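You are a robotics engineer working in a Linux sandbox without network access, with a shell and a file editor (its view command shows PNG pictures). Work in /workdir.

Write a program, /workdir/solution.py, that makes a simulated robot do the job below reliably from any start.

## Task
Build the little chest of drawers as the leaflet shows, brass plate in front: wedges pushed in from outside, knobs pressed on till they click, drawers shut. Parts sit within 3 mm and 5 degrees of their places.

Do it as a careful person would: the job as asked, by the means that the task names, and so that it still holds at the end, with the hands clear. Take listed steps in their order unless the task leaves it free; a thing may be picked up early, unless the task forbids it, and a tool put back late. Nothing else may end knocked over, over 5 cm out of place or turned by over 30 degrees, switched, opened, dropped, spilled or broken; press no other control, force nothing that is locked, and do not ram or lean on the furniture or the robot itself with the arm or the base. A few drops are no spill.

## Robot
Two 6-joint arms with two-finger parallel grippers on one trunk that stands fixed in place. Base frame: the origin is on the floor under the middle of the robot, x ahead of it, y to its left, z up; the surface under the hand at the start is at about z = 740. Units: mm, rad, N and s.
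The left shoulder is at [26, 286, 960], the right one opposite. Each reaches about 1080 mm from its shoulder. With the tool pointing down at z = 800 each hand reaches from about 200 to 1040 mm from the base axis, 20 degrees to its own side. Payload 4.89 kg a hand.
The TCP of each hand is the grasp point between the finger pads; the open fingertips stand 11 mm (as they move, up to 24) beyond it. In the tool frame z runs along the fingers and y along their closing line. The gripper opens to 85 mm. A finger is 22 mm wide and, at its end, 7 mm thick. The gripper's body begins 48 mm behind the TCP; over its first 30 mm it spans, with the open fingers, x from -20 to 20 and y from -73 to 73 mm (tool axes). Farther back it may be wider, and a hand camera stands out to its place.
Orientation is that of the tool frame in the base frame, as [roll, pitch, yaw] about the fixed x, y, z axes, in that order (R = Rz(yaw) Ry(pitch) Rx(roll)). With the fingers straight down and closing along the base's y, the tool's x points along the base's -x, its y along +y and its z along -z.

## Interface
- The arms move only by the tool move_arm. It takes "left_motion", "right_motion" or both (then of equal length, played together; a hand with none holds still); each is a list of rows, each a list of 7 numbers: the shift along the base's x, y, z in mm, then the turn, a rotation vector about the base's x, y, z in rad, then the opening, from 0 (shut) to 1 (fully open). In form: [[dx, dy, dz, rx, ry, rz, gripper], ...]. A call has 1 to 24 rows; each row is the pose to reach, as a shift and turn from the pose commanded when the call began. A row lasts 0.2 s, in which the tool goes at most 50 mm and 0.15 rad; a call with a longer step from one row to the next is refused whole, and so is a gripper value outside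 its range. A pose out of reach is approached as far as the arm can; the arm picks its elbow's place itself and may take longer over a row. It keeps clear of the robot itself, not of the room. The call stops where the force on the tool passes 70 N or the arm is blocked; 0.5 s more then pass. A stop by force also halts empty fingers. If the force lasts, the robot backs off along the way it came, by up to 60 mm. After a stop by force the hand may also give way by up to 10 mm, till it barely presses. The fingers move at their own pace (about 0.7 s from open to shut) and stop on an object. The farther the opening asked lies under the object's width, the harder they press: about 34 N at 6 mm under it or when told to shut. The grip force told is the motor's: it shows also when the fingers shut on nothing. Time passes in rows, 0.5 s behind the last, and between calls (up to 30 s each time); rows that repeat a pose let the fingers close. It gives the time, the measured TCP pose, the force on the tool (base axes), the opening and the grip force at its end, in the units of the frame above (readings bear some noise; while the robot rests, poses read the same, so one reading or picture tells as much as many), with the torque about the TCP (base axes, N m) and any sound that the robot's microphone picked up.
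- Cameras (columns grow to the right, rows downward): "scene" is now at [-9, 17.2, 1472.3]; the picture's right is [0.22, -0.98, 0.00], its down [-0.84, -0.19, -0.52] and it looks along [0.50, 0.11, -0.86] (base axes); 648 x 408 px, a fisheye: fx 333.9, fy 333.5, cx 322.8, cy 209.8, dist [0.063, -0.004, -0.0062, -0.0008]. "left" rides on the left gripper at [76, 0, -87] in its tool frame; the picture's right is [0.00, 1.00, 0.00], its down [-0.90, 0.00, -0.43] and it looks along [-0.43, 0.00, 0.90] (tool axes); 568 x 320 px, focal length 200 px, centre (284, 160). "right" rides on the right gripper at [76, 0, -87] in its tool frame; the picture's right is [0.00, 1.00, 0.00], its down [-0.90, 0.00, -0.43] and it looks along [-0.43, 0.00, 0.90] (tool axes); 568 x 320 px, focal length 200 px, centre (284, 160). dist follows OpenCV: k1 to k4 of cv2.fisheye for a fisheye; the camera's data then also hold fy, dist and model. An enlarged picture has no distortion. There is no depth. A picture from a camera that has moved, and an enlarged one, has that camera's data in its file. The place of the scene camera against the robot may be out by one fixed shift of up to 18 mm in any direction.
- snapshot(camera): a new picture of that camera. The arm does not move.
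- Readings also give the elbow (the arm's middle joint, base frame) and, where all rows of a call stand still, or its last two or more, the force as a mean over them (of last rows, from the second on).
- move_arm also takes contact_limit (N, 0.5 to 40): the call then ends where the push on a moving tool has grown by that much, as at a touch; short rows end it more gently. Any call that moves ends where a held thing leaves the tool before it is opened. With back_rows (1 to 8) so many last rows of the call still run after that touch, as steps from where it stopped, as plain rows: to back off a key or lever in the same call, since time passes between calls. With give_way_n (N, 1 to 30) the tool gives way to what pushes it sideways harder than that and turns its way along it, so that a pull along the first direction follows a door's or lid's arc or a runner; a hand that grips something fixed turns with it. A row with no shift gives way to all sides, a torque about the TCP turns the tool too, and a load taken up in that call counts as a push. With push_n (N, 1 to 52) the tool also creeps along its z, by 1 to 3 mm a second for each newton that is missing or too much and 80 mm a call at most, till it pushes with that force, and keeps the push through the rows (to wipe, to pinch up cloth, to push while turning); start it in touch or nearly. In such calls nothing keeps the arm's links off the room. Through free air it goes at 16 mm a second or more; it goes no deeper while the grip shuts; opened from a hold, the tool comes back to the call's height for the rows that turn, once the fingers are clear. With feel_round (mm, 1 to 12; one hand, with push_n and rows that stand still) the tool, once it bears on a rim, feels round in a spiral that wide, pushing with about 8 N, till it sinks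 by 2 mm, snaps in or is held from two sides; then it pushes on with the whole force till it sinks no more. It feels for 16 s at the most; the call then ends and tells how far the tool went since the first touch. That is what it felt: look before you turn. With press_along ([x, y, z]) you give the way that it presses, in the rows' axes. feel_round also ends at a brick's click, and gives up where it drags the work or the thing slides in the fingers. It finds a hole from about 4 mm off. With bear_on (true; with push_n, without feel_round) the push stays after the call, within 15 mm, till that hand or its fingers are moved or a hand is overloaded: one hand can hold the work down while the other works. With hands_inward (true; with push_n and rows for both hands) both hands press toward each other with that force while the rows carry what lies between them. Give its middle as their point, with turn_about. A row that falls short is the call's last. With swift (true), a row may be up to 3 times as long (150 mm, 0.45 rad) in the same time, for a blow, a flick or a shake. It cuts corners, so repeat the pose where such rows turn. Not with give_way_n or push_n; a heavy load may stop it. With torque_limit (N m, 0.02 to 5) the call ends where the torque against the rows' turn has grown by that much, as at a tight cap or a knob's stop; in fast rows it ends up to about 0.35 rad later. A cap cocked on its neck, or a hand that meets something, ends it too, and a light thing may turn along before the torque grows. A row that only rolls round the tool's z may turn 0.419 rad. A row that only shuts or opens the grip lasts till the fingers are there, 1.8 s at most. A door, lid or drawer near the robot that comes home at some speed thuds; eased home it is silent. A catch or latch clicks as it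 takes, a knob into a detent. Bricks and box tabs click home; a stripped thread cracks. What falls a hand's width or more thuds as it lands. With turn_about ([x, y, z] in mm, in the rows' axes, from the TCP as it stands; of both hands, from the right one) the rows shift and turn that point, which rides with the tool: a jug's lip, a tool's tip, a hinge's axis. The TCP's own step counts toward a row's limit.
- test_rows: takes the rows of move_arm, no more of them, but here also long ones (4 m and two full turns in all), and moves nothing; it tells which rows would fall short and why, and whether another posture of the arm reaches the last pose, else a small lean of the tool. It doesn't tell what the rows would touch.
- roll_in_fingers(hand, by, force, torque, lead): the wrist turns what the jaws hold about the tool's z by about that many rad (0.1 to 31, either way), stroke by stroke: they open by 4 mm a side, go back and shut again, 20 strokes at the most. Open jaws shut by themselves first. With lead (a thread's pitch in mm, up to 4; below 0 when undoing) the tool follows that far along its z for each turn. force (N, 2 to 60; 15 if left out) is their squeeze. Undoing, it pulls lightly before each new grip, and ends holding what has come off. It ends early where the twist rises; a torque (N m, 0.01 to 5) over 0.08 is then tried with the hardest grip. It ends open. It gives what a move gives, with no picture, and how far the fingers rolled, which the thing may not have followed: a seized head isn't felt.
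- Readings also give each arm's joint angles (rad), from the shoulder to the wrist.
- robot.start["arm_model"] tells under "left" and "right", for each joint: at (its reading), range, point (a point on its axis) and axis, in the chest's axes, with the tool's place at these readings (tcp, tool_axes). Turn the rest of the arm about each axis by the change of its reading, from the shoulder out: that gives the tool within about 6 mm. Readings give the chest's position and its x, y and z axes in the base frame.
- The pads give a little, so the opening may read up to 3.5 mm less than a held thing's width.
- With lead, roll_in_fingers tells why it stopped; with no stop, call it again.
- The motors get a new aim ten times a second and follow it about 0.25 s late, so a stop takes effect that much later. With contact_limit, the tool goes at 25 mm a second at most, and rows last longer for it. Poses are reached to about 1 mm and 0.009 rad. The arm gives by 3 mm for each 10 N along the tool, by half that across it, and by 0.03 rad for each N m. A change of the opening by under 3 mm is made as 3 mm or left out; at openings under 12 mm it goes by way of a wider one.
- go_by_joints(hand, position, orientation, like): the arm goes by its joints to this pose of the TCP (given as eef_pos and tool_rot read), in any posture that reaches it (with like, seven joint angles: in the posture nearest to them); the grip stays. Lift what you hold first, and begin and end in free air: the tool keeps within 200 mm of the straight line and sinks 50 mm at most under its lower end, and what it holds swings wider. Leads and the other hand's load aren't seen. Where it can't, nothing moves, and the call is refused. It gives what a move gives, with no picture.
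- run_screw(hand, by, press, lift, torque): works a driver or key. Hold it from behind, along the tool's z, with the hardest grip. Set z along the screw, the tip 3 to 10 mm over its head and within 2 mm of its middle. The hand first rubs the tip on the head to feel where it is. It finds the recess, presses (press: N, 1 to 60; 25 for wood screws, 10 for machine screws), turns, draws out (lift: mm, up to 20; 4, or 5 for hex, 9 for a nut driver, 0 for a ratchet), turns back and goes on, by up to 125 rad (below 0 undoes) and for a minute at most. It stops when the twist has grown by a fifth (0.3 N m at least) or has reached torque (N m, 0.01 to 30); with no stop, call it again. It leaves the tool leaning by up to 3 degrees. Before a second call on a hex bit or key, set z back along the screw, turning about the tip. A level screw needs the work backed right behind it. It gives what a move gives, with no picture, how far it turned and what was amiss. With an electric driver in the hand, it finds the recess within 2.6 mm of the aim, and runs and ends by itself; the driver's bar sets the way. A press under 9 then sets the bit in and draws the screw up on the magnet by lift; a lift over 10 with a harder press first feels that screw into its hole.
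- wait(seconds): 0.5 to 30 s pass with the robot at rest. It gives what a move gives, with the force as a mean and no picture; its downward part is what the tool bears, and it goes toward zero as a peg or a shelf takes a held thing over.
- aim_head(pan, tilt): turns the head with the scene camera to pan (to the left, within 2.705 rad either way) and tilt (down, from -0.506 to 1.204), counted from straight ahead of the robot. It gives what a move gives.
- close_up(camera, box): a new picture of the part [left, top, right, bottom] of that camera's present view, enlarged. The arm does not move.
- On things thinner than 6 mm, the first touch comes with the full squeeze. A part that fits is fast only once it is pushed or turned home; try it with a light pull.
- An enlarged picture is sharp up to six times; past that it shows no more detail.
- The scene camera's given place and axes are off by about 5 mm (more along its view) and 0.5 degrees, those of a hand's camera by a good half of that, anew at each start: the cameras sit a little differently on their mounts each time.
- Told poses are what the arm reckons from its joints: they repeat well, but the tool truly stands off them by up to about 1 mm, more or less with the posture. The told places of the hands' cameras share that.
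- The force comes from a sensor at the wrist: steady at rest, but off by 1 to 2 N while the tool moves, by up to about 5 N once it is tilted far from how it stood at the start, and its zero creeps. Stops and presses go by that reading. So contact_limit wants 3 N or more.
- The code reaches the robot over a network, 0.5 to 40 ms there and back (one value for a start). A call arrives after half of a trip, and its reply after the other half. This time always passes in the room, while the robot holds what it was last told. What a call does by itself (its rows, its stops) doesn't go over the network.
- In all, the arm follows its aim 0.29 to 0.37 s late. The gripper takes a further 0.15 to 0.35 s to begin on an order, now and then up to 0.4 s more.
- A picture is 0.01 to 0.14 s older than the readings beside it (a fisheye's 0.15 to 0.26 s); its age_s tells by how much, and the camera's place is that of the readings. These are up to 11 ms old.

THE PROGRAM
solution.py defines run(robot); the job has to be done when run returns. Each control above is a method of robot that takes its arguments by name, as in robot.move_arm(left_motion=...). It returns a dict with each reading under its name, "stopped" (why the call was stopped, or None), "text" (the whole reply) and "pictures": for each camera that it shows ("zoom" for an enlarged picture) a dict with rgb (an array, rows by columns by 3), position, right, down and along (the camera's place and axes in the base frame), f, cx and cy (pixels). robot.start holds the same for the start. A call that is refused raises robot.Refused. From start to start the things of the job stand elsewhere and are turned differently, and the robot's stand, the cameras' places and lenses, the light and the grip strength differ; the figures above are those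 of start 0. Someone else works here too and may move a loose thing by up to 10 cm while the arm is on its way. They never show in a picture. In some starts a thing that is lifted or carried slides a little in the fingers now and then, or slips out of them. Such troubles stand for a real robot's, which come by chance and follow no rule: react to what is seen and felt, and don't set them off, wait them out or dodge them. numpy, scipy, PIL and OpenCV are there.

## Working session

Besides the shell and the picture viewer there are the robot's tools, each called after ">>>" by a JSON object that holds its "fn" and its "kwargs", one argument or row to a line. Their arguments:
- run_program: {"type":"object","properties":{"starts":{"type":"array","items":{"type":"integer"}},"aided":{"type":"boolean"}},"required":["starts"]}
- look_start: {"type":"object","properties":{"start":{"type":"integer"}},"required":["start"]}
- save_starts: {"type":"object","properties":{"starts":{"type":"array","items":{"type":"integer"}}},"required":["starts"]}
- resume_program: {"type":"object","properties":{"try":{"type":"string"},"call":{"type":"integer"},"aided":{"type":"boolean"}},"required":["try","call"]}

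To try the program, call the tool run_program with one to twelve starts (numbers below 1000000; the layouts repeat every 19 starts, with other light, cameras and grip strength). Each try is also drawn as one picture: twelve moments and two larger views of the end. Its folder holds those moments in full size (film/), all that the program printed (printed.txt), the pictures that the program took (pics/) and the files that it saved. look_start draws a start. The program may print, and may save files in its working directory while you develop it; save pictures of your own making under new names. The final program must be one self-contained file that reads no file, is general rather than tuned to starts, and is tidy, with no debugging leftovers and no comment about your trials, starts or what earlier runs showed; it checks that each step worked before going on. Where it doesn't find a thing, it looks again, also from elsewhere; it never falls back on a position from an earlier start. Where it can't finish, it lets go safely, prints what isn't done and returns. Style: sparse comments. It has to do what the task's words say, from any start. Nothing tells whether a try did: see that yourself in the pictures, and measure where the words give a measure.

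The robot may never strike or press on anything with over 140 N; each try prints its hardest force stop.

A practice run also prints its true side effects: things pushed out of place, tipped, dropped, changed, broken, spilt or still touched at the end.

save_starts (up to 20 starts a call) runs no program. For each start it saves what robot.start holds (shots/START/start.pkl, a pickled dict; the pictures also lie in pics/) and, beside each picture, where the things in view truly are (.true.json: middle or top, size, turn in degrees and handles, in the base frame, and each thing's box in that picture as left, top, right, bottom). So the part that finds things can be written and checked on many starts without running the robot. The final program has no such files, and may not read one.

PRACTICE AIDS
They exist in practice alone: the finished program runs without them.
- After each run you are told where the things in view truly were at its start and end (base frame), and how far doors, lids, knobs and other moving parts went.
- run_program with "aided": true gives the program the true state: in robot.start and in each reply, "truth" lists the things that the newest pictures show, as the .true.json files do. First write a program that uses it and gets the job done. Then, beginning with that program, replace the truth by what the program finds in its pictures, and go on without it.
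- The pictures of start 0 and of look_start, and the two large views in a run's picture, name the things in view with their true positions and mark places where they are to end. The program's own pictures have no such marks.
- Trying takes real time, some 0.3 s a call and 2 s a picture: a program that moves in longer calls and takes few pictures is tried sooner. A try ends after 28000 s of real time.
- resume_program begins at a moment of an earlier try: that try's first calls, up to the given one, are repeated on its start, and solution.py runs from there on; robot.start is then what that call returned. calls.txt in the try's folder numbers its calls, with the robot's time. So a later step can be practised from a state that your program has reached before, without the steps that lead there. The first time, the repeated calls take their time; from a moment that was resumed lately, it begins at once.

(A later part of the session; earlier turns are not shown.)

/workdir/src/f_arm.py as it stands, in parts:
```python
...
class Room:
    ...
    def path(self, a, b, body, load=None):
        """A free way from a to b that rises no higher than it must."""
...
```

>>> {"fn": "run_program", "kwargs": {
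  "starts": [380003,389865,399741,409616,419488,429360,439224,449086,458973,468836,478720,488584]
}}

```text
start 380003: the program ran to its end; ended at 1316 s after 740 calls; force stops 0; side effects: none; picture: runs/034_start380003/film.png
truly, at the start (base frame, mm): chest plinth middle [628.0, 215.0, 749.0], turned -76.0 degrees; left chest side middle [933.0, 338.0, 813.0], turned -124.0 degrees; right chest side middle [867.0, 238.0, 813.0], turned -124.0 degrees; chest partition middle [900.0, 288.0, 796.0], turned -124.0 degrees; chest backboard middle [968.0, 243.0, 789.0], turned -124.0 degrees; chest shelf middle [334.0, 18.0, 744.0], turned -174.0 degrees; chest shelf middle [431.0, -87.0, 744.0], turned -133.0 degrees; chest cover board middle [800.0, 414.0, 757.0], turned -128.0 degrees; tusk wedge middle [701.0, 78.0, 747.0], turned -171.0 degrees; tusk wedge middle [634.0, -115.0, 747.0], turned 20.0 degrees; small drawer middle [478.0, 164.0, 758.0], turned -130.0 degrees; small drawer middle [415.0, 111.0, 758.0], turned -125.0 degrees; small drawer middle [529.0, 66.0, 758.0], turned -128.0 degrees; small drawer middle [496.0, -20.0, 758.0], turned -144.0 degrees; drawer knob middle [515.0, -124.0, 763.0], turned -150.0 degrees; drawer knob middle [534.0, -157.0, 763.0], turned -150.0 degrees
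truly, at the end (base frame, mm): chest plinth middle [677.0, 225.0, 749.0], turned -85.0 degrees; left chest side middle [672.0, 288.0, 809.0], turned -85.0 degrees; right chest side middle [683.0, 161.0, 809.0], turned -85.0 degrees; chest partition middle [671.0, 224.0, 792.0], turned -85.0 degrees; chest backboard middle [715.0, 228.0, 797.0], turned 95.0 degrees; chest shelf middle [675.0, 193.0, 799.0], turned -85.0 degrees; chest shelf middle [670.0, 256.0, 799.0], turned -85.0 degrees; chest cover board middle [677.0, 225.0, 857.0], turned 95.0 degrees; tusk wedge middle [682.0, 163.0, 859.0], turned 95.0 degrees; tusk wedge middle [671.0, 286.0, 859.0], turned -85.0 degrees; small drawer middle [669.0, 256.0, 776.0], turned -85.0 degrees; small drawer middle [675.0, 193.0, 776.0], turned -85.0 degrees; small drawer middle [670.0, 256.0, 821.0], turned -85.0 degrees; small drawer middle [675.0, 193.0, 821.0], turned -85.0 degrees; drawer knob middle [624.0, 252.0, 776.0], turned -85.0 degrees; drawer knob middle [624.0, 252.0, 821.0], turned 95.0 degrees
The chest is built.

start 389865: the program ran to its end; ended at 1526 s after 840 calls; force stops 0; side effects: none; picture: runs/034_start389865/film.png
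truly, at the start (base frame, mm): chest plinth middle [737.0, -14.0, 749.0], turned 136.0 degrees; left chest side middle [860.0, 203.0, 813.0], turned -150.0 degrees; right chest side middle [756.0, 143.0, 813.0], turned -150.0 degrees; chest partition middle [808.0, 173.0, 796.0], turned -150.0 degrees; chest backboard middle [849.0, 102.0, 789.0], turned -150.0 degrees; chest shelf middle [517.0, 171.0, 744.0], turned 19.0 degrees; chest shelf middle [648.0, -261.0, 744.0], turned -145.0 degrees; chest cover board middle [733.0, 339.0, 757.0], turned 35.0 degrees; tusk wedge middle [722.0, -136.0, 747.0], turned -129.0 degrees; tusk wedge middle [565.0, -151.0, 747.0], turned -81.0 degrees; small drawer middle [591.0, 94.0, 758.0], turned -133.0 degrees; small drawer middle [457.0, 16.0, 758.0], turned -136.0 degrees; small drawer middle [608.0, -36.0, 758.0], turned -132.0 degrees; small drawer middle [459.0, -82.0, 758.0], turned -136.0 degrees; drawer knob middle [490.0, -175.0, 763.0], turned -121.0 degrees; drawer knob middle [534.0, -168.0, 747.0], turned 157.0 degrees
truly, at the end (base frame, mm): chest plinth middle [688.0, -43.0, 749.0], turned -138.0 degrees; left chest side middle [736.0, 0.0, 809.0], turned -138.0 degrees; right chest side middle [641.0, -86.0, 809.0], turned -138.0 degrees; chest partition middle [685.0, -39.0, 792.0], turned -138.0 degrees; chest backboard middle [715.0, -72.0, 797.0], turned -138.0 degrees; chest shelf middle [709.0, -18.0, 799.0], turned 42.0 degrees; chest shelf middle [662.0, -61.0, 799.0], turned -138.0 degrees; chest cover board middle [688.0, -43.0, 857.0], turned 42.0 degrees; tusk wedge middle [642.0, -85.0, 859.0], turned 42.0 degrees; tusk wedge middle [735.0, -1.0, 859.0], turned -138.0 degrees; small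 drawer middle [709.0, -19.0, 776.0], turned -138.0 degrees; small drawer middle [709.0, -18.0, 821.0], turned -138.0 degrees; small drawer middle [661.0, -62.0, 776.0], turned -138.0 degrees; small drawer middle [661.0, -61.0, 821.0], turned -138.0 degrees; drawer knob middle [631.0, -28.0, 776.0], turned -138.0 degrees; drawer knob middle [678.0, 15.0, 776.0], turned 42.0 degrees
Setback: the drawer is not where it was
Setback: the wedge is not where it was
Setback: the wedge is not where it was
Setback: the wedge slipped out of the right hand
The chest is built.

start 399741: the program ran to its end; ended at 1482 s after 829 calls; force stops 0; side effects: none; picture: runs/034_start399741/film.png
truly, at the start (base frame, mm): chest plinth middle [412.0, 34.0, 749.0], turned -99.0 degrees; left chest side middle [449.0, 305.0, 813.0], turned -83.0 degrees; right chest side middle [463.0, 186.0, 813.0], turned -83.0 degrees; chest partition middle [456.0, 246.0, 796.0], turned -83.0 degrees; chest backboard middle [537.0, 256.0, 789.0], turned -83.0 degrees; chest shelf middle [310.0, -328.0, 744.0], turned 169.0 degrees; chest shelf middle [464.0, -312.0, 744.0], turned -83.0 degrees; chest cover board middle [311.0, 260.0, 757.0], turned -89.0 degrees; tusk wedge middle [525.0, -20.0, 747.0], turned 161.0 degrees; tusk wedge middle [600.0, -96.0, 747.0], turned 114.0 degrees; small drawer middle [262.0, 7.0, 758.0], turned -69.0 degrees; small drawer middle [291.0, -164.0, 758.0], turned -120.0 degrees; small drawer middle [411.0, -117.0, 758.0], turned -104.0 degrees; small drawer middle [419.0, -222.0, 758.0], turned -96.0 degrees; drawer knob middle [636.0, -233.0, 763.0], turned -69.0 degrees; drawer knob middle [672.0, -219.0, 763.0], turned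 -69.0 degrees
truly, at the end (base frame, mm): chest plinth middle [525.0, 45.0, 749.0], turned -89.0 degrees; left chest side middle [524.0, 109.0, 809.0], turned -89.0 degrees; right chest side middle [527.0, -19.0, 809.0], turned -89.0 degrees; chest partition middle [520.0, 45.0, 792.0], turned -89.0 degrees; chest backboard middle [564.0, 46.0, 797.0], turned -89.0 degrees; chest shelf middle [520.0, 77.0, 799.0], turned -89.0 degrees; chest shelf middle [521.0, 13.0, 799.0], turned -89.0 degrees; chest cover board middle [525.0, 45.0, 857.0], turned -89.0 degrees; tusk wedge middle [526.0, -17.0, 859.0], turned 91.0 degrees; tusk wedge middle [524.0, 107.0, 859.0], turned -89.0 degrees; small drawer middle [521.0, 13.0, 776.0], turned -89.0 degrees; small drawer middle [520.0, 77.0, 776.0], turned -89.0 degrees; small drawer middle [520.0, 77.0, 821.0], turned -89.0 degrees; small drawer middle [521.0, 12.0, 821.0], turned -89.0 degrees; drawer knob middle [475.0, 11.0, 821.0], turned -89.0 degrees; drawer knob middle [475.0, 13.0, 776.0], turned 95.0 degrees
Setback: the wedge slipped out of the right hand
Setback: the right hand was stopped: stopped in row 1 (right hand): the held thing left the tool; the commanded pose is now the measured one
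Setback: the shelf does not sit in its place
Setback: the drawer is not where it was
The chest is built.

start 409616: the program ran to its end; ended at 1451 s after 832 calls; force stops 0; side effects: none; picture: runs/034_start409616/film.png
truly, at the start (base frame, mm): chest plinth middle [405.0, 26.0, 749.0], turned 1.0 degrees; left chest side middle [436.0, 343.0, 813.0], turned -83.0 degrees; right chest side middle [449.0, 224.0, 813.0], turned -83.0 degrees; chest partition middle [443.0, 284.0, 796.0], turned -83.0 degrees; chest backboard middle [524.0, 293.0, 789.0], turned -83.0 degrees; chest shelf middle [278.0, -287.0, 744.0], turned 180.0 degrees; chest shelf middle [470.0, -251.0, 744.0], turned 167.0 degrees; chest cover board middle [299.0, 314.0, 757.0], turned -95.0 degrees; tusk wedge middle [546.0, -102.0, 747.0], turned -135.0 degrees; tusk wedge middle [697.0, -149.0, 747.0], turned 1.0 degrees; small drawer middle [277.0, -94.0, 758.0], turned -98.0 degrees; small drawer middle [263.0, -196.0, 758.0], turned -75.0 degrees; small drawer middle [428.0, -111.0, 758.0], turned -110.0 degrees; small drawer middle [366.0, -230.0, 758.0], turned -88.0 degrees; drawer knob middle [598.0, -290.0, 763.0], turned -60.0 degrees; drawer knob middle [666.0, -250.0, 746.0], turned 41.0 degrees
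truly, at the end (base frame, mm): chest plinth middle [511.0, 53.0, 749.0], turned -93.0 degrees; left chest side middle [514.0, 116.0, 809.0], turned -93.0 degrees; right chest side middle [508.0, -12.0, 809.0], turned -93.0 degrees; chest partition middle [505.0, 52.0, 792.0], turned -93.0 degrees; chest backboard middle [549.0, 51.0, 797.0], turned -93.0 degrees; chest shelf middle [508.0, 84.0, 799.0], turned -93.0 degrees; chest cover board middle [511.0, 53.0, 857.0], turned -93.0 degrees; tusk wedge middle [507.0, -10.0, 859.0], turned 87.0 degrees; tusk wedge middle [514.0, 115.0, 859.0], turned -93.0 degrees; small drawer middle [507.0, 84.0, 776.0], turned -93.0 degrees; small drawer middle [504.0, 20.0, 776.0], turned -93.0 degrees; small drawer middle [508.0, 84.0, 821.0], turned -93.0 degrees; small drawer middle [504.0, 21.0, 821.0], turned -93.0 degrees; drawer knob middle [462.0, 86.0, 821.0], turned -93.0 degrees; drawer knob middle [459.0, 23.0, 776.0], turned 87.0 degrees; drawer knob middle [459.0, 23.0, 821.0], turned -93.0 degrees
Setback: the drawer slipped out of the left hand
Setback: the drawer slipped out of the left hand
The chest is built.

start 419488: the program ran to its end; ended at 1310 s after 730 calls; force stops 0; side effects: none; picture: runs/034_start419488/film.png
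truly, at the start (base frame, mm): chest plinth middle [730.0, -6.0, 749.0], turned -42.0 degrees; left chest side middle [936.0, 132.0, 813.0], turned -128.0 degrees; right chest side middle [862.0, 38.0, 813.0], turned -128.0 degrees; chest partition middle [899.0, 85.0, 796.0], turned -128.0 degrees; chest backboard middle [963.0, 34.0, 789.0], turned -128.0 degrees; chest shelf middle [361.0, -207.0, 744.0], turned -155.0 degrees; chest shelf middle [434.0, -329.0, 744.0], turned -133.0 degrees; chest cover board middle [777.0, 223.0, 757.0], turned -127.0 degrees; tusk wedge middle [691.0, -283.0, 747.0], turned -126.0 degrees; tusk wedge middle [560.0, -260.0, 747.0], turned 96.0 degrees; small drawer middle [567.0, -57.0, 758.0], turned -128.0 degrees; small drawer middle [444.0, -66.0, 758.0], turned -152.0 degrees; small drawer middle [649.0, -155.0, 758.0], turned -104.0 degrees; small drawer middle [486.0, -193.0, 758.0], turned -131.0 degrees; drawer knob middle [531.0, -341.0, 763.0], turned -138.0 degrees; drawer knob middle [557.0, -369.0, 763.0], turned -138.0 degrees
truly, at the end (base frame, mm): chest plinth middle [700.0, 19.0, 749.0], turned -69.0 degrees; left chest side middle [678.0, 78.0, 809.0], turned -69.0 degrees; right chest side middle [723.0, -41.0, 809.0], turned -69.0 degrees; chest partition middle [695.0, 16.0, 792.0], turned -69.0 degrees; chest backboard middle [736.0, 32.0, 797.0], turned -69.0 degrees; chest shelf middle [685.0, 47.0, 799.0], turned -69.0 degrees; chest shelf middle [708.0, -13.0, 799.0], turned -69.0 degrees; chest cover board middle [700.0, 19.0, 857.0], turned 111.0 degrees; tusk wedge middle [723.0, -40.0, 859.0], turned 111.0 degrees; tusk wedge middle [678.0, 77.0, 859.0], turned -69.0 degrees; small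 drawer middle [707.0, -13.0, 821.0], turned -69.0 degrees; small drawer middle [707.0, -14.0, 776.0], turned -69.0 degrees; small drawer middle [685.0, 46.0, 821.0], turned -69.0 degrees; small drawer middle [685.0, 46.0, 776.0], turned -69.0 degrees; drawer knob middle [665.0, -30.0, 776.0], turned -69.0 degrees; drawer knob middle [665.0, -30.0, 821.0], turned -69.0 degrees
The chest is built.

start 429360: the program ran to its end; ended at 1365 s after 787 calls; force stops 0; side effects: none; picture: runs/034_start429360/film.png
truly, at the start (base frame, mm): chest plinth middle [759.0, 0.0, 749.0], turned -20.0 degrees; left chest side middle [939.0, 273.0, 813.0], turned -117.0 degrees; right chest side middle [884.0, 166.0, 813.0], turned -117.0 degrees; chest partition middle [912.0, 219.0, 796.0], turned -117.0 degrees; chest backboard middle [984.0, 182.0, 789.0], turned -117.0 degrees; chest shelf middle [365.0, -88.0, 744.0], turned -35.0 degrees; chest shelf middle [660.0, -328.0, 744.0], turned -117.0 degrees; chest cover board middle [657.0, 200.0, 757.0], turned -145.0 degrees; tusk wedge middle [710.0, -177.0, 747.0], turned -135.0 degrees; tusk wedge middle [616.0, -201.0, 747.0], turned 18.0 degrees; small drawer middle [520.0, 7.0, 758.0], turned -134.0 degrees; small drawer middle [450.0, -40.0, 758.0], turned -128.0 degrees; small drawer middle [636.0, -82.0, 758.0], turned -136.0 degrees; small drawer middle [559.0, -122.0, 758.0], turned -121.0 degrees; drawer knob middle [498.0, -181.0, 763.0], turned -147.0 degrees; drawer knob middle [519.0, -213.0, 763.0], turned -147.0 degrees
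truly, at the end (base frame, mm): chest plinth middle [780.0, 32.0, 749.0], turned -124.0 degrees; left chest side middle [816.0, 86.0, 809.0], turned -124.0 degrees; right chest side middle [744.0, -21.0, 809.0], turned -124.0 degrees; chest partition middle [775.0, 36.0, 792.0], turned -124.0 degrees; chest backboard middle [812.0, 11.0, 797.0], turned -124.0 degrees; chest shelf middle [794.0, 62.0, 799.0], turned 56.0 degrees; chest shelf middle [758.0, 9.0, 799.0], turned -124.0 degrees; chest cover board middle [780.0, 33.0, 857.0], turned -124.0 degrees; tusk wedge middle [745.0, -19.0, 859.0], turned 56.0 degrees; tusk wedge middle [815.0, 85.0, 859.0], turned -124.0 degrees; small drawer middle [758.0, 9.0, 821.0], turned -124.0 degrees; small drawer middle [794.0, 61.0, 776.0], turned -124.0 degrees; small drawer middle [757.0, 9.0, 776.0], turned -124.0 degrees; small drawer middle [794.0, 61.0, 821.0], turned -124.0 degrees; drawer knob middle [756.0, 87.0, 776.0], turned 56.0 degrees; drawer knob middle [720.0, 34.0, 776.0], turned -124.0 degrees
Setback: the drawer is not where it was
Setback: the drawer slipped out of the left hand
The chest is built.

start 439224: the program ran to its end; ended at 1374 s after 766 calls; force stops 0; side effects: none; picture: runs/034_start439224/film.png
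truly, at the start (base frame, mm): chest plinth middle [692.0, 154.0, 749.0], turned 122.0 degrees; left chest side middle [924.0, 274.0, 813.0], turned -139.0 degrees; right chest side middle [834.0, 194.0, 813.0], turned -139.0 degrees; chest partition middle [879.0, 234.0, 796.0], turned -139.0 degrees; chest backboard middle [933.0, 173.0, 789.0], turned -139.0 degrees; chest shelf middle [378.0, 28.0, 744.0], turned -126.0 degrees; chest shelf middle [503.0, -130.0, 744.0], turned 137.0 degrees; chest cover board middle [864.0, 418.0, 757.0], turned 45.0 degrees; tusk wedge middle [729.0, -72.0, 747.0], turned -141.0 degrees; tusk wedge middle [676.0, -162.0, 747.0], turned 34.0 degrees; small drawer middle [525.0, 115.0, 758.0], turned -139.0 degrees; small drawer middle [485.0, 33.0, 758.0], turned -134.0 degrees; small drawer middle [629.0, 33.0, 758.0], turned -134.0 degrees; small drawer middle [600.0, -49.0, 758.0], turned -143.0 degrees; drawer knob middle [587.0, -183.0, 763.0], turned -145.0 degrees; drawer knob middle [609.0, -214.0, 763.0], turned -145.0 degrees
truly, at the end (base frame, mm): chest plinth middle [708.0, 198.0, 749.0], turned -68.0 degrees; left chest side middle [685.0, 258.0, 809.0], turned -68.0 degrees; right chest side middle [733.0, 139.0, 809.0], turned -68.0 degrees; chest partition middle [703.0, 196.0, 792.0], turned -68.0 degrees; chest backboard middle [744.0, 213.0, 797.0], turned 112.0 degrees; chest shelf middle [692.0, 226.0, 799.0], turned -68.0 degrees; chest shelf middle [716.0, 167.0, 799.0], turned 112.0 degrees; chest cover board middle [708.0, 198.0, 857.0], turned -68.0 degrees; tusk wedge middle [732.0, 140.0, 859.0], turned 112.0 degrees; tusk wedge middle [685.0, 256.0, 859.0], turned -68.0 degrees; small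 drawer middle [716.0, 167.0, 776.0], turned -68.0 degrees; small drawer middle [692.0, 226.0, 821.0], turned -68.0 degrees; small drawer middle [716.0, 167.0, 821.0], turned -68.0 degrees; small drawer middle [692.0, 226.0, 776.0], turned -68.0 degrees; drawer knob middle [674.0, 150.0, 776.0], turned -68.0 degrees; drawer knob middle [650.0, 209.0, 821.0], turned -68.0 degrees
Setback: the plinth is not where it was
The chest is built.

start 449086: the program ran to its end; ended at 1352 s after 739 calls; force stops 0; side effects: none; picture: runs/034_start449086/film.png
truly, at the start (base frame, mm): chest plinth middle [674.0, 245.0, 749.0], turned 93.0 degrees; left chest side middle [963.0, 404.0, 813.0], turned -146.0 degrees; right chest side middle [864.0, 336.0, 813.0], turned -146.0 degrees; chest partition middle [913.0, 370.0, 796.0], turned -146.0 degrees; chest backboard middle [960.0, 303.0, 789.0], turned -146.0 degrees; chest shelf middle [355.0, 39.0, 744.0], turned -125.0 degrees; chest shelf middle [447.0, -33.0, 744.0], turned -125.0 degrees; chest cover board middle [802.0, 494.0, 757.0], turned -139.0 degrees; tusk wedge middle [706.0, 62.0, 747.0], turned -132.0 degrees; tusk wedge middle [645.0, 19.0, 747.0], turned 172.0 degrees; small drawer middle [484.0, 199.0, 758.0], turned -144.0 degrees; small drawer middle [449.0, 103.0, 758.0], turned -158.0 degrees; small drawer middle [580.0, 84.0, 758.0], turned -133.0 degrees; small drawer middle [561.0, -6.0, 758.0], turned -134.0 degrees; drawer knob middle [553.0, -99.0, 763.0], turned -144.0 degrees; drawer knob middle [575.0, -129.0, 763.0], turned -144.0 degrees
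truly, at the end (base frame, mm): chest plinth middle [725.0, 248.0, 749.0], turned -78.0 degrees; left chest side middle [711.0, 311.0, 809.0], turned -78.0 degrees; right chest side middle [739.0, 186.0, 809.0], turned -78.0 degrees; chest partition middle [719.0, 247.0, 792.0], turned -78.0 degrees; chest backboard middle [763.0, 257.0, 797.0], turned 102.0 degrees; chest shelf middle [727.0, 216.0, 799.0], turned -78.0 degrees; chest shelf middle [714.0, 279.0, 799.0], turned -78.0 degrees; chest cover board middle [725.0, 248.0, 857.0], turned 102.0 degrees; tusk wedge middle [738.0, 187.0, 859.0], turned 102.0 degrees; tusk wedge middle [711.0, 310.0, 859.0], turned -78.0 degrees; small drawer middle [727.0, 216.0, 776.0], turned -78.0 degrees; small drawer middle [713.0, 279.0, 776.0], turned -78.0 degrees; small drawer middle [727.0, 217.0, 821.0], turned -78.0 degrees; small drawer middle [714.0, 278.0, 821.0], turned -78.0 degrees; drawer knob middle [683.0, 207.0, 776.0], turned -78.0 degrees; drawer knob middle [669.0, 270.0, 776.0], turned -78.0 degrees
The chest is built.

start 458973: the program ran to its end; ended at 1261 s after 704 calls; force stops 0; side effects: none; picture: runs/034_start458973/film.png
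truly, at the start (base frame, mm): chest plinth middle [718.0, 125.0, 749.0], turned 61.0 degrees; left chest side middle [956.0, 340.0, 813.0], turned -162.0 degrees; right chest side middle [842.0, 302.0, 813.0], turned -162.0 degrees; chest partition middle [899.0, 321.0, 796.0], turned -162.0 degrees; chest backboard middle [925.0, 244.0, 789.0], turned -162.0 degrees; chest shelf middle [351.0, -6.0, 744.0], turned 19.0 degrees; chest shelf middle [590.0, -252.0, 744.0], turned -38.0 degrees; chest cover board middle [770.0, 440.0, 757.0], turned -145.0 degrees; tusk wedge middle [642.0, -43.0, 747.0], turned 133.0 degrees; tusk wedge middle [599.0, -96.0, 747.0], turned -128.0 degrees; small drawer middle [512.0, 143.0, 758.0], turned -121.0 degrees; small drawer middle [440.0, 93.0, 758.0], turned -131.0 degrees; small drawer middle [577.0, 26.0, 758.0], turned -142.0 degrees; small drawer middle [491.0, -8.0, 758.0], turned -116.0 degrees; drawer knob middle [504.0, -154.0, 763.0], turned -121.0 degrees; drawer knob middle [537.0, -173.0, 763.0], turned -121.0 degrees
truly, at the end (base frame, mm): chest plinth middle [690.0, 211.0, 749.0], turned -70.0 degrees; left chest side middle [669.0, 271.0, 809.0], turned -70.0 degrees; right chest side middle [712.0, 151.0, 809.0], turned -70.0 degrees; chest partition middle [685.0, 210.0, 792.0], turned -70.0 degrees; chest backboard middle [727.0, 224.0, 797.0], turned 110.0 degrees; chest shelf middle [675.0, 240.0, 799.0], turned 110.0 degrees; chest shelf middle [697.0, 180.0, 799.0], turned -70.0 degrees; chest cover board middle [690.0, 211.0, 857.0], turned 110.0 degrees; tusk wedge middle [711.0, 153.0, 859.0], turned 110.0 degrees; tusk wedge middle [669.0, 270.0, 859.0], turned -70.0 degrees; small drawer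 middle [674.0, 240.0, 776.0], turned -71.0 degrees; small drawer middle [697.0, 179.0, 776.0], turned -70.0 degrees; small drawer middle [696.0, 180.0, 821.0], turned -70.0 degrees; small drawer middle [675.0, 240.0, 821.0], turned -70.0 degrees; drawer knob middle [632.0, 225.0, 776.0], turned -71.0 degrees; drawer knob middle [654.0, 164.0, 776.0], turned -69.0 degrees
The chest is built.

start 468836: the program ran to its end; ended at 1274 s after 714 calls; force stops 0; side effects: none; picture: runs/034_start468836/film.png
truly, at the start (base frame, mm): chest plinth middle [746.0, 106.0, 749.0], turned -119.0 degrees; left chest side middle [971.0, 286.0, 813.0], turned -148.0 degrees; right chest side middle [869.0, 223.0, 813.0], turned -148.0 degrees; chest partition middle [920.0, 255.0, 796.0], turned -148.0 degrees; chest backboard middle [963.0, 185.0, 789.0], turned -148.0 degrees; chest shelf middle [370.0, -33.0, 744.0], turned -168.0 degrees; chest shelf middle [482.0, -105.0, 744.0], turned -138.0 degrees; chest cover board middle [757.0, 358.0, 757.0], turned -140.0 degrees; tusk wedge middle [696.0, -104.0, 747.0], turned -83.0 degrees; tusk wedge middle [606.0, -132.0, 747.0], turned 140.0 degrees; small drawer middle [535.0, 95.0, 758.0], turned -147.0 degrees; small drawer middle [452.0, 27.0, 758.0], turned -139.0 degrees; small drawer middle [630.0, 0.0, 758.0], turned -116.0 degrees; small drawer middle [548.0, -53.0, 758.0], turned -144.0 degrees; drawer knob middle [573.0, -218.0, 763.0], turned -125.0 degrees; drawer knob middle [604.0, -239.0, 763.0], turned -125.0 degrees
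truly, at the end (base frame, mm): chest plinth middle [737.0, 118.0, 749.0], turned -122.0 degrees; left chest side middle [771.0, 172.0, 809.0], turned -122.0 degrees; right chest side middle [703.0, 63.0, 809.0], turned -121.0 degrees; chest partition middle [732.0, 121.0, 792.0], turned -122.0 degrees; chest backboard middle [770.0, 97.0, 797.0], turned -122.0 degrees; chest shelf middle [716.0, 93.0, 799.0], turned 58.0 degrees; chest shelf middle [750.0, 148.0, 799.0], turned -122.0 degrees; chest cover board middle [737.0, 118.0, 857.0], turned -122.0 degrees; tusk wedge middle [769.0, 171.0, 859.0], turned -122.0 degrees; tusk wedge middle [704.0, 64.0, 859.0], turned 59.0 degrees; small drawer middle [749.0, 147.0, 776.0], turned -121.0 degrees; small drawer middle [716.0, 93.0, 821.0], turned -122.0 degrees; small drawer middle [716.0, 93.0, 776.0], turned -121.0 degrees; small drawer middle [750.0, 147.0, 821.0], turned -122.0 degrees; drawer knob middle [711.0, 171.0, 776.0], turned 54.0 degrees; drawer knob middle [711.0, 171.0, 821.0], turned 58.0 degrees
The chest is built.

start 478720: the program ran to its end; ended at 1277 s after 706 calls; force stops 0; side effects: none; picture: runs/034_start478720/film.png
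truly, at the start (base frame, mm): chest plinth middle [706.0, 194.0, 749.0], turned 87.0 degrees; left chest side middle [913.0, 379.0, 813.0], turned -123.0 degrees; right chest side middle [848.0, 278.0, 813.0], turned -123.0 degrees; chest partition middle [881.0, 328.0, 796.0], turned -123.0 degrees; chest backboard middle [949.0, 284.0, 789.0], turned -123.0 degrees; chest shelf middle [379.0, 14.0, 744.0], turned -25.0 degrees; chest shelf middle [510.0, -90.0, 744.0], turned -143.0 degrees; chest cover board middle [827.0, 501.0, 757.0], turned -146.0 degrees; tusk wedge middle [678.0, -6.0, 747.0], turned 65.0 degrees; tusk wedge middle [623.0, -42.0, 747.0], turned 29.0 degrees; small drawer middle [527.0, 152.0, 758.0], turned -143.0 degrees; small drawer middle [443.0, 109.0, 758.0], turned -120.0 degrees; small drawer middle [592.0, 61.0, 758.0], turned -134.0 degrees; small drawer middle [534.0, 6.0, 758.0], turned -147.0 degrees; drawer knob middle [681.0, -93.0, 763.0], turned -156.0 degrees; drawer knob middle [697.0, -128.0, 763.0], turned -156.0 degrees
truly, at the end (base frame, mm): chest plinth middle [691.0, 236.0, 749.0], turned -69.0 degrees; left chest side middle [669.0, 296.0, 809.0], turned -69.0 degrees; right chest side middle [714.0, 176.0, 809.0], turned -69.0 degrees; chest partition middle [686.0, 234.0, 792.0], turned -69.0 degrees; chest backboard middle [727.0, 250.0, 797.0], turned 111.0 degrees; chest shelf middle [675.0, 265.0, 799.0], turned 111.0 degrees; chest shelf middle [698.0, 204.0, 799.0], turned 111.0 degrees; chest cover board middle [691.0, 236.0, 857.0], turned 111.0 degrees; tusk wedge middle [713.0, 178.0, 859.0], turned 111.0 degrees; tusk wedge middle [669.0, 295.0, 859.0], turned -69.0 degrees; small drawer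 middle [675.0, 264.0, 776.0], turned -69.0 degrees; small drawer middle [698.0, 204.0, 776.0], turned -69.0 degrees; small drawer middle [675.0, 264.0, 821.0], turned -69.0 degrees; small drawer middle [698.0, 205.0, 821.0], turned -69.0 degrees; drawer knob middle [656.0, 188.0, 776.0], turned -69.0 degrees; drawer knob middle [656.0, 189.0, 821.0], turned -69.0 degrees
The chest is built.

start 488584: the program ran to its end; ended at 1280 s after 737 calls; force stops 0; side effects: none; picture: runs/034_start488584/film.png
truly, at the start (base frame, mm): chest plinth middle [560.0, 3.0, 749.0], turned 77.0 degrees; left chest side middle [603.0, 308.0, 813.0], turned -72.0 degrees; right chest side middle [640.0, 194.0, 813.0], turned -72.0 degrees; chest partition middle [621.0, 251.0, 796.0], turned -72.0 degrees; chest backboard middle [699.0, 277.0, 789.0], turned -72.0 degrees; chest shelf middle [401.0, -367.0, 744.0], turned -10.0 degrees; chest shelf middle [574.0, -366.0, 744.0], turned 121.0 degrees; chest cover board middle [462.0, 295.0, 757.0], turned -83.0 degrees; tusk wedge middle [729.0, -96.0, 747.0], turned -52.0 degrees; tusk wedge middle [735.0, -175.0, 747.0], turned 36.0 degrees; small drawer middle [405.0, -99.0, 758.0], turned -102.0 degrees; small drawer middle [421.0, -236.0, 758.0], turned -86.0 degrees; small drawer middle [606.0, -166.0, 758.0], turned -100.0 degrees; small drawer middle [527.0, -258.0, 758.0], turned -124.0 degrees; drawer knob middle [726.0, -282.0, 763.0], turned -89.0 degrees; drawer knob middle [773.0, -241.0, 746.0], turned 67.0 degrees
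truly, at the end (base frame, mm): chest plinth middle [601.0, 6.0, 749.0], turned -100.0 degrees; left chest side middle [613.0, 69.0, 809.0], turned -100.0 degrees; right chest side middle [590.0, -57.0, 809.0], turned -100.0 degrees; chest partition middle [596.0, 7.0, 792.0], turned -100.0 degrees; chest backboard middle [639.0, -1.0, 797.0], turned -100.0 degrees; chest shelf middle [591.0, -25.0, 799.0], turned 80.0 degrees; chest shelf middle [603.0, 38.0, 799.0], turned 80.0 degrees; chest cover board middle [601.0, 6.0, 857.0], turned -100.0 degrees; tusk wedge middle [590.0, -55.0, 859.0], turned 80.0 degrees; tusk wedge middle [612.0, 67.0, 859.0], turned -100.0 degrees; small drawer middle [591.0, -25.0, 821.0], turned -100.0 degrees; small drawer middle [590.0, -24.0, 776.0], turned -100.0 degrees; small drawer middle [602.0, 38.0, 776.0], turned -100.0 degrees; small drawer middle [602.0, 38.0, 821.0], turned -100.0 degrees; drawer knob middle [558.0, 46.0, 821.0], turned -100.0 degrees; drawer knob middle [558.0, 46.0, 776.0], turned 80.0 degrees
Setback: the plinth is not where it was
Setback: the cover slipped out of the left hand
The chest is built.
```

```bash
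cd /workdir; python3 -c "
from PIL import Image; print(Image.open('runs/034_start409616/film.png').size)"; ls runs/034_start409616 runs/034_start409616/film; ls runs/034_start409616/pics | tail -8
```

```text
(1280, 1000)
runs/034_start409616:
calls.txt
film
film.png
pics
printed.txt
solution.py

runs/034_start409616/film:
00_0s.png
01_49s.png
02_99s.png
03_145s.png
04_236s.png
05_339s.png
06_521s.png
07_715s.png
08_885s.png
09_1034s.png
10_1278s.png
11_1451s.png
867_zoom.json
867_zoom.png
868_zoom.json
868_zoom.png
875_zoom.json
875_zoom.png
881_zoom.json
881_zoom.png
```

View /workdir/runs/034_start409616/film.png

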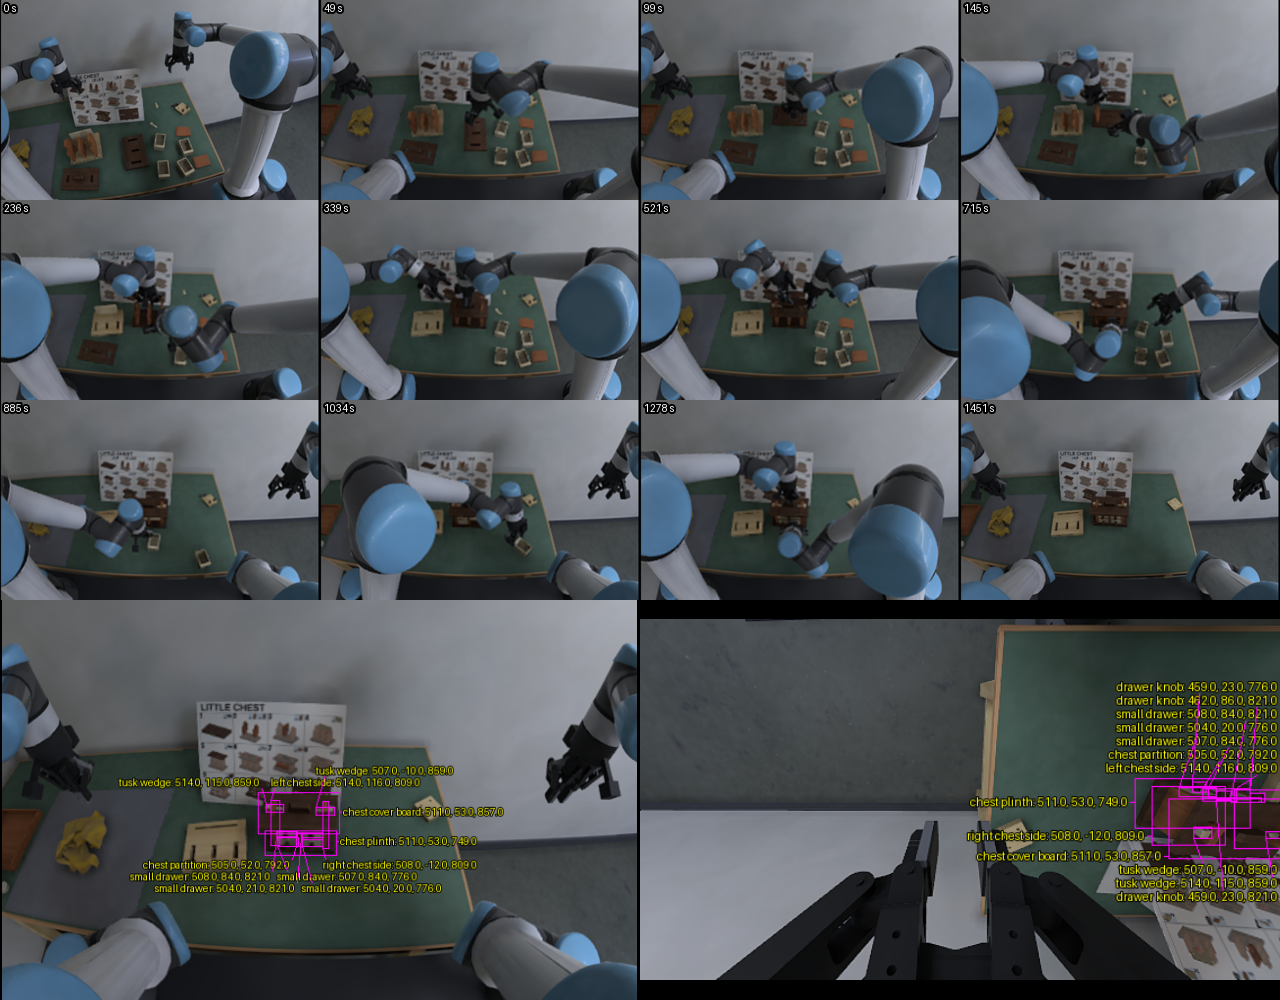

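```bash
cd /workdir; cat > /tmp/t.py <<'EOF'
import glob,json,cv2,numpy as np,os
ends={380003:(677,225),389865:(688,-43),399741:(525,45),409616:(511,53),419488:(700,19),429360:(780,32),439224:(708,198),449086:(725,248),458973:(690,211),468836:(737,118),478720:(691,236),488584:(601,6)}
tiles=[]
for s in ends:
    d=f'runs/034_start{s}'
    fs=sorted(glob.glob(d+'/pics/*_zoom.png'),key=lambda f:int(os.path.basename(f).split('_')[0]))[-4:]
    row=[]
    for f in fs[:2]:
        im=cv2.imread(f); im=(255*(im/255.)**.7).astype(np.uint8); row.append(cv2.resize(im,(426,240)))
    im=cv2.imread(sorted(glob.glob(d+'/film/*'))[-1]); im=(255*(im/255.)**.7).astype(np.uint8)
    row.append(cv2.resize(im[90:330,120:540],(426,240),interpolation=cv2.INTER_CUBIC))
    t=np.hstack(row); cv2.putText(t,str(s),(5,20),0,.7,(0,255,255),2); tiles.append(t)
cv2.imwrite('pics/m.png',np.vstack(tiles[:6])); cv2.imwrite('pics/m2.png',np.vstack(tiles[6:]))
EOF
python3 /tmp/t.py
```

```text
(no output)
```

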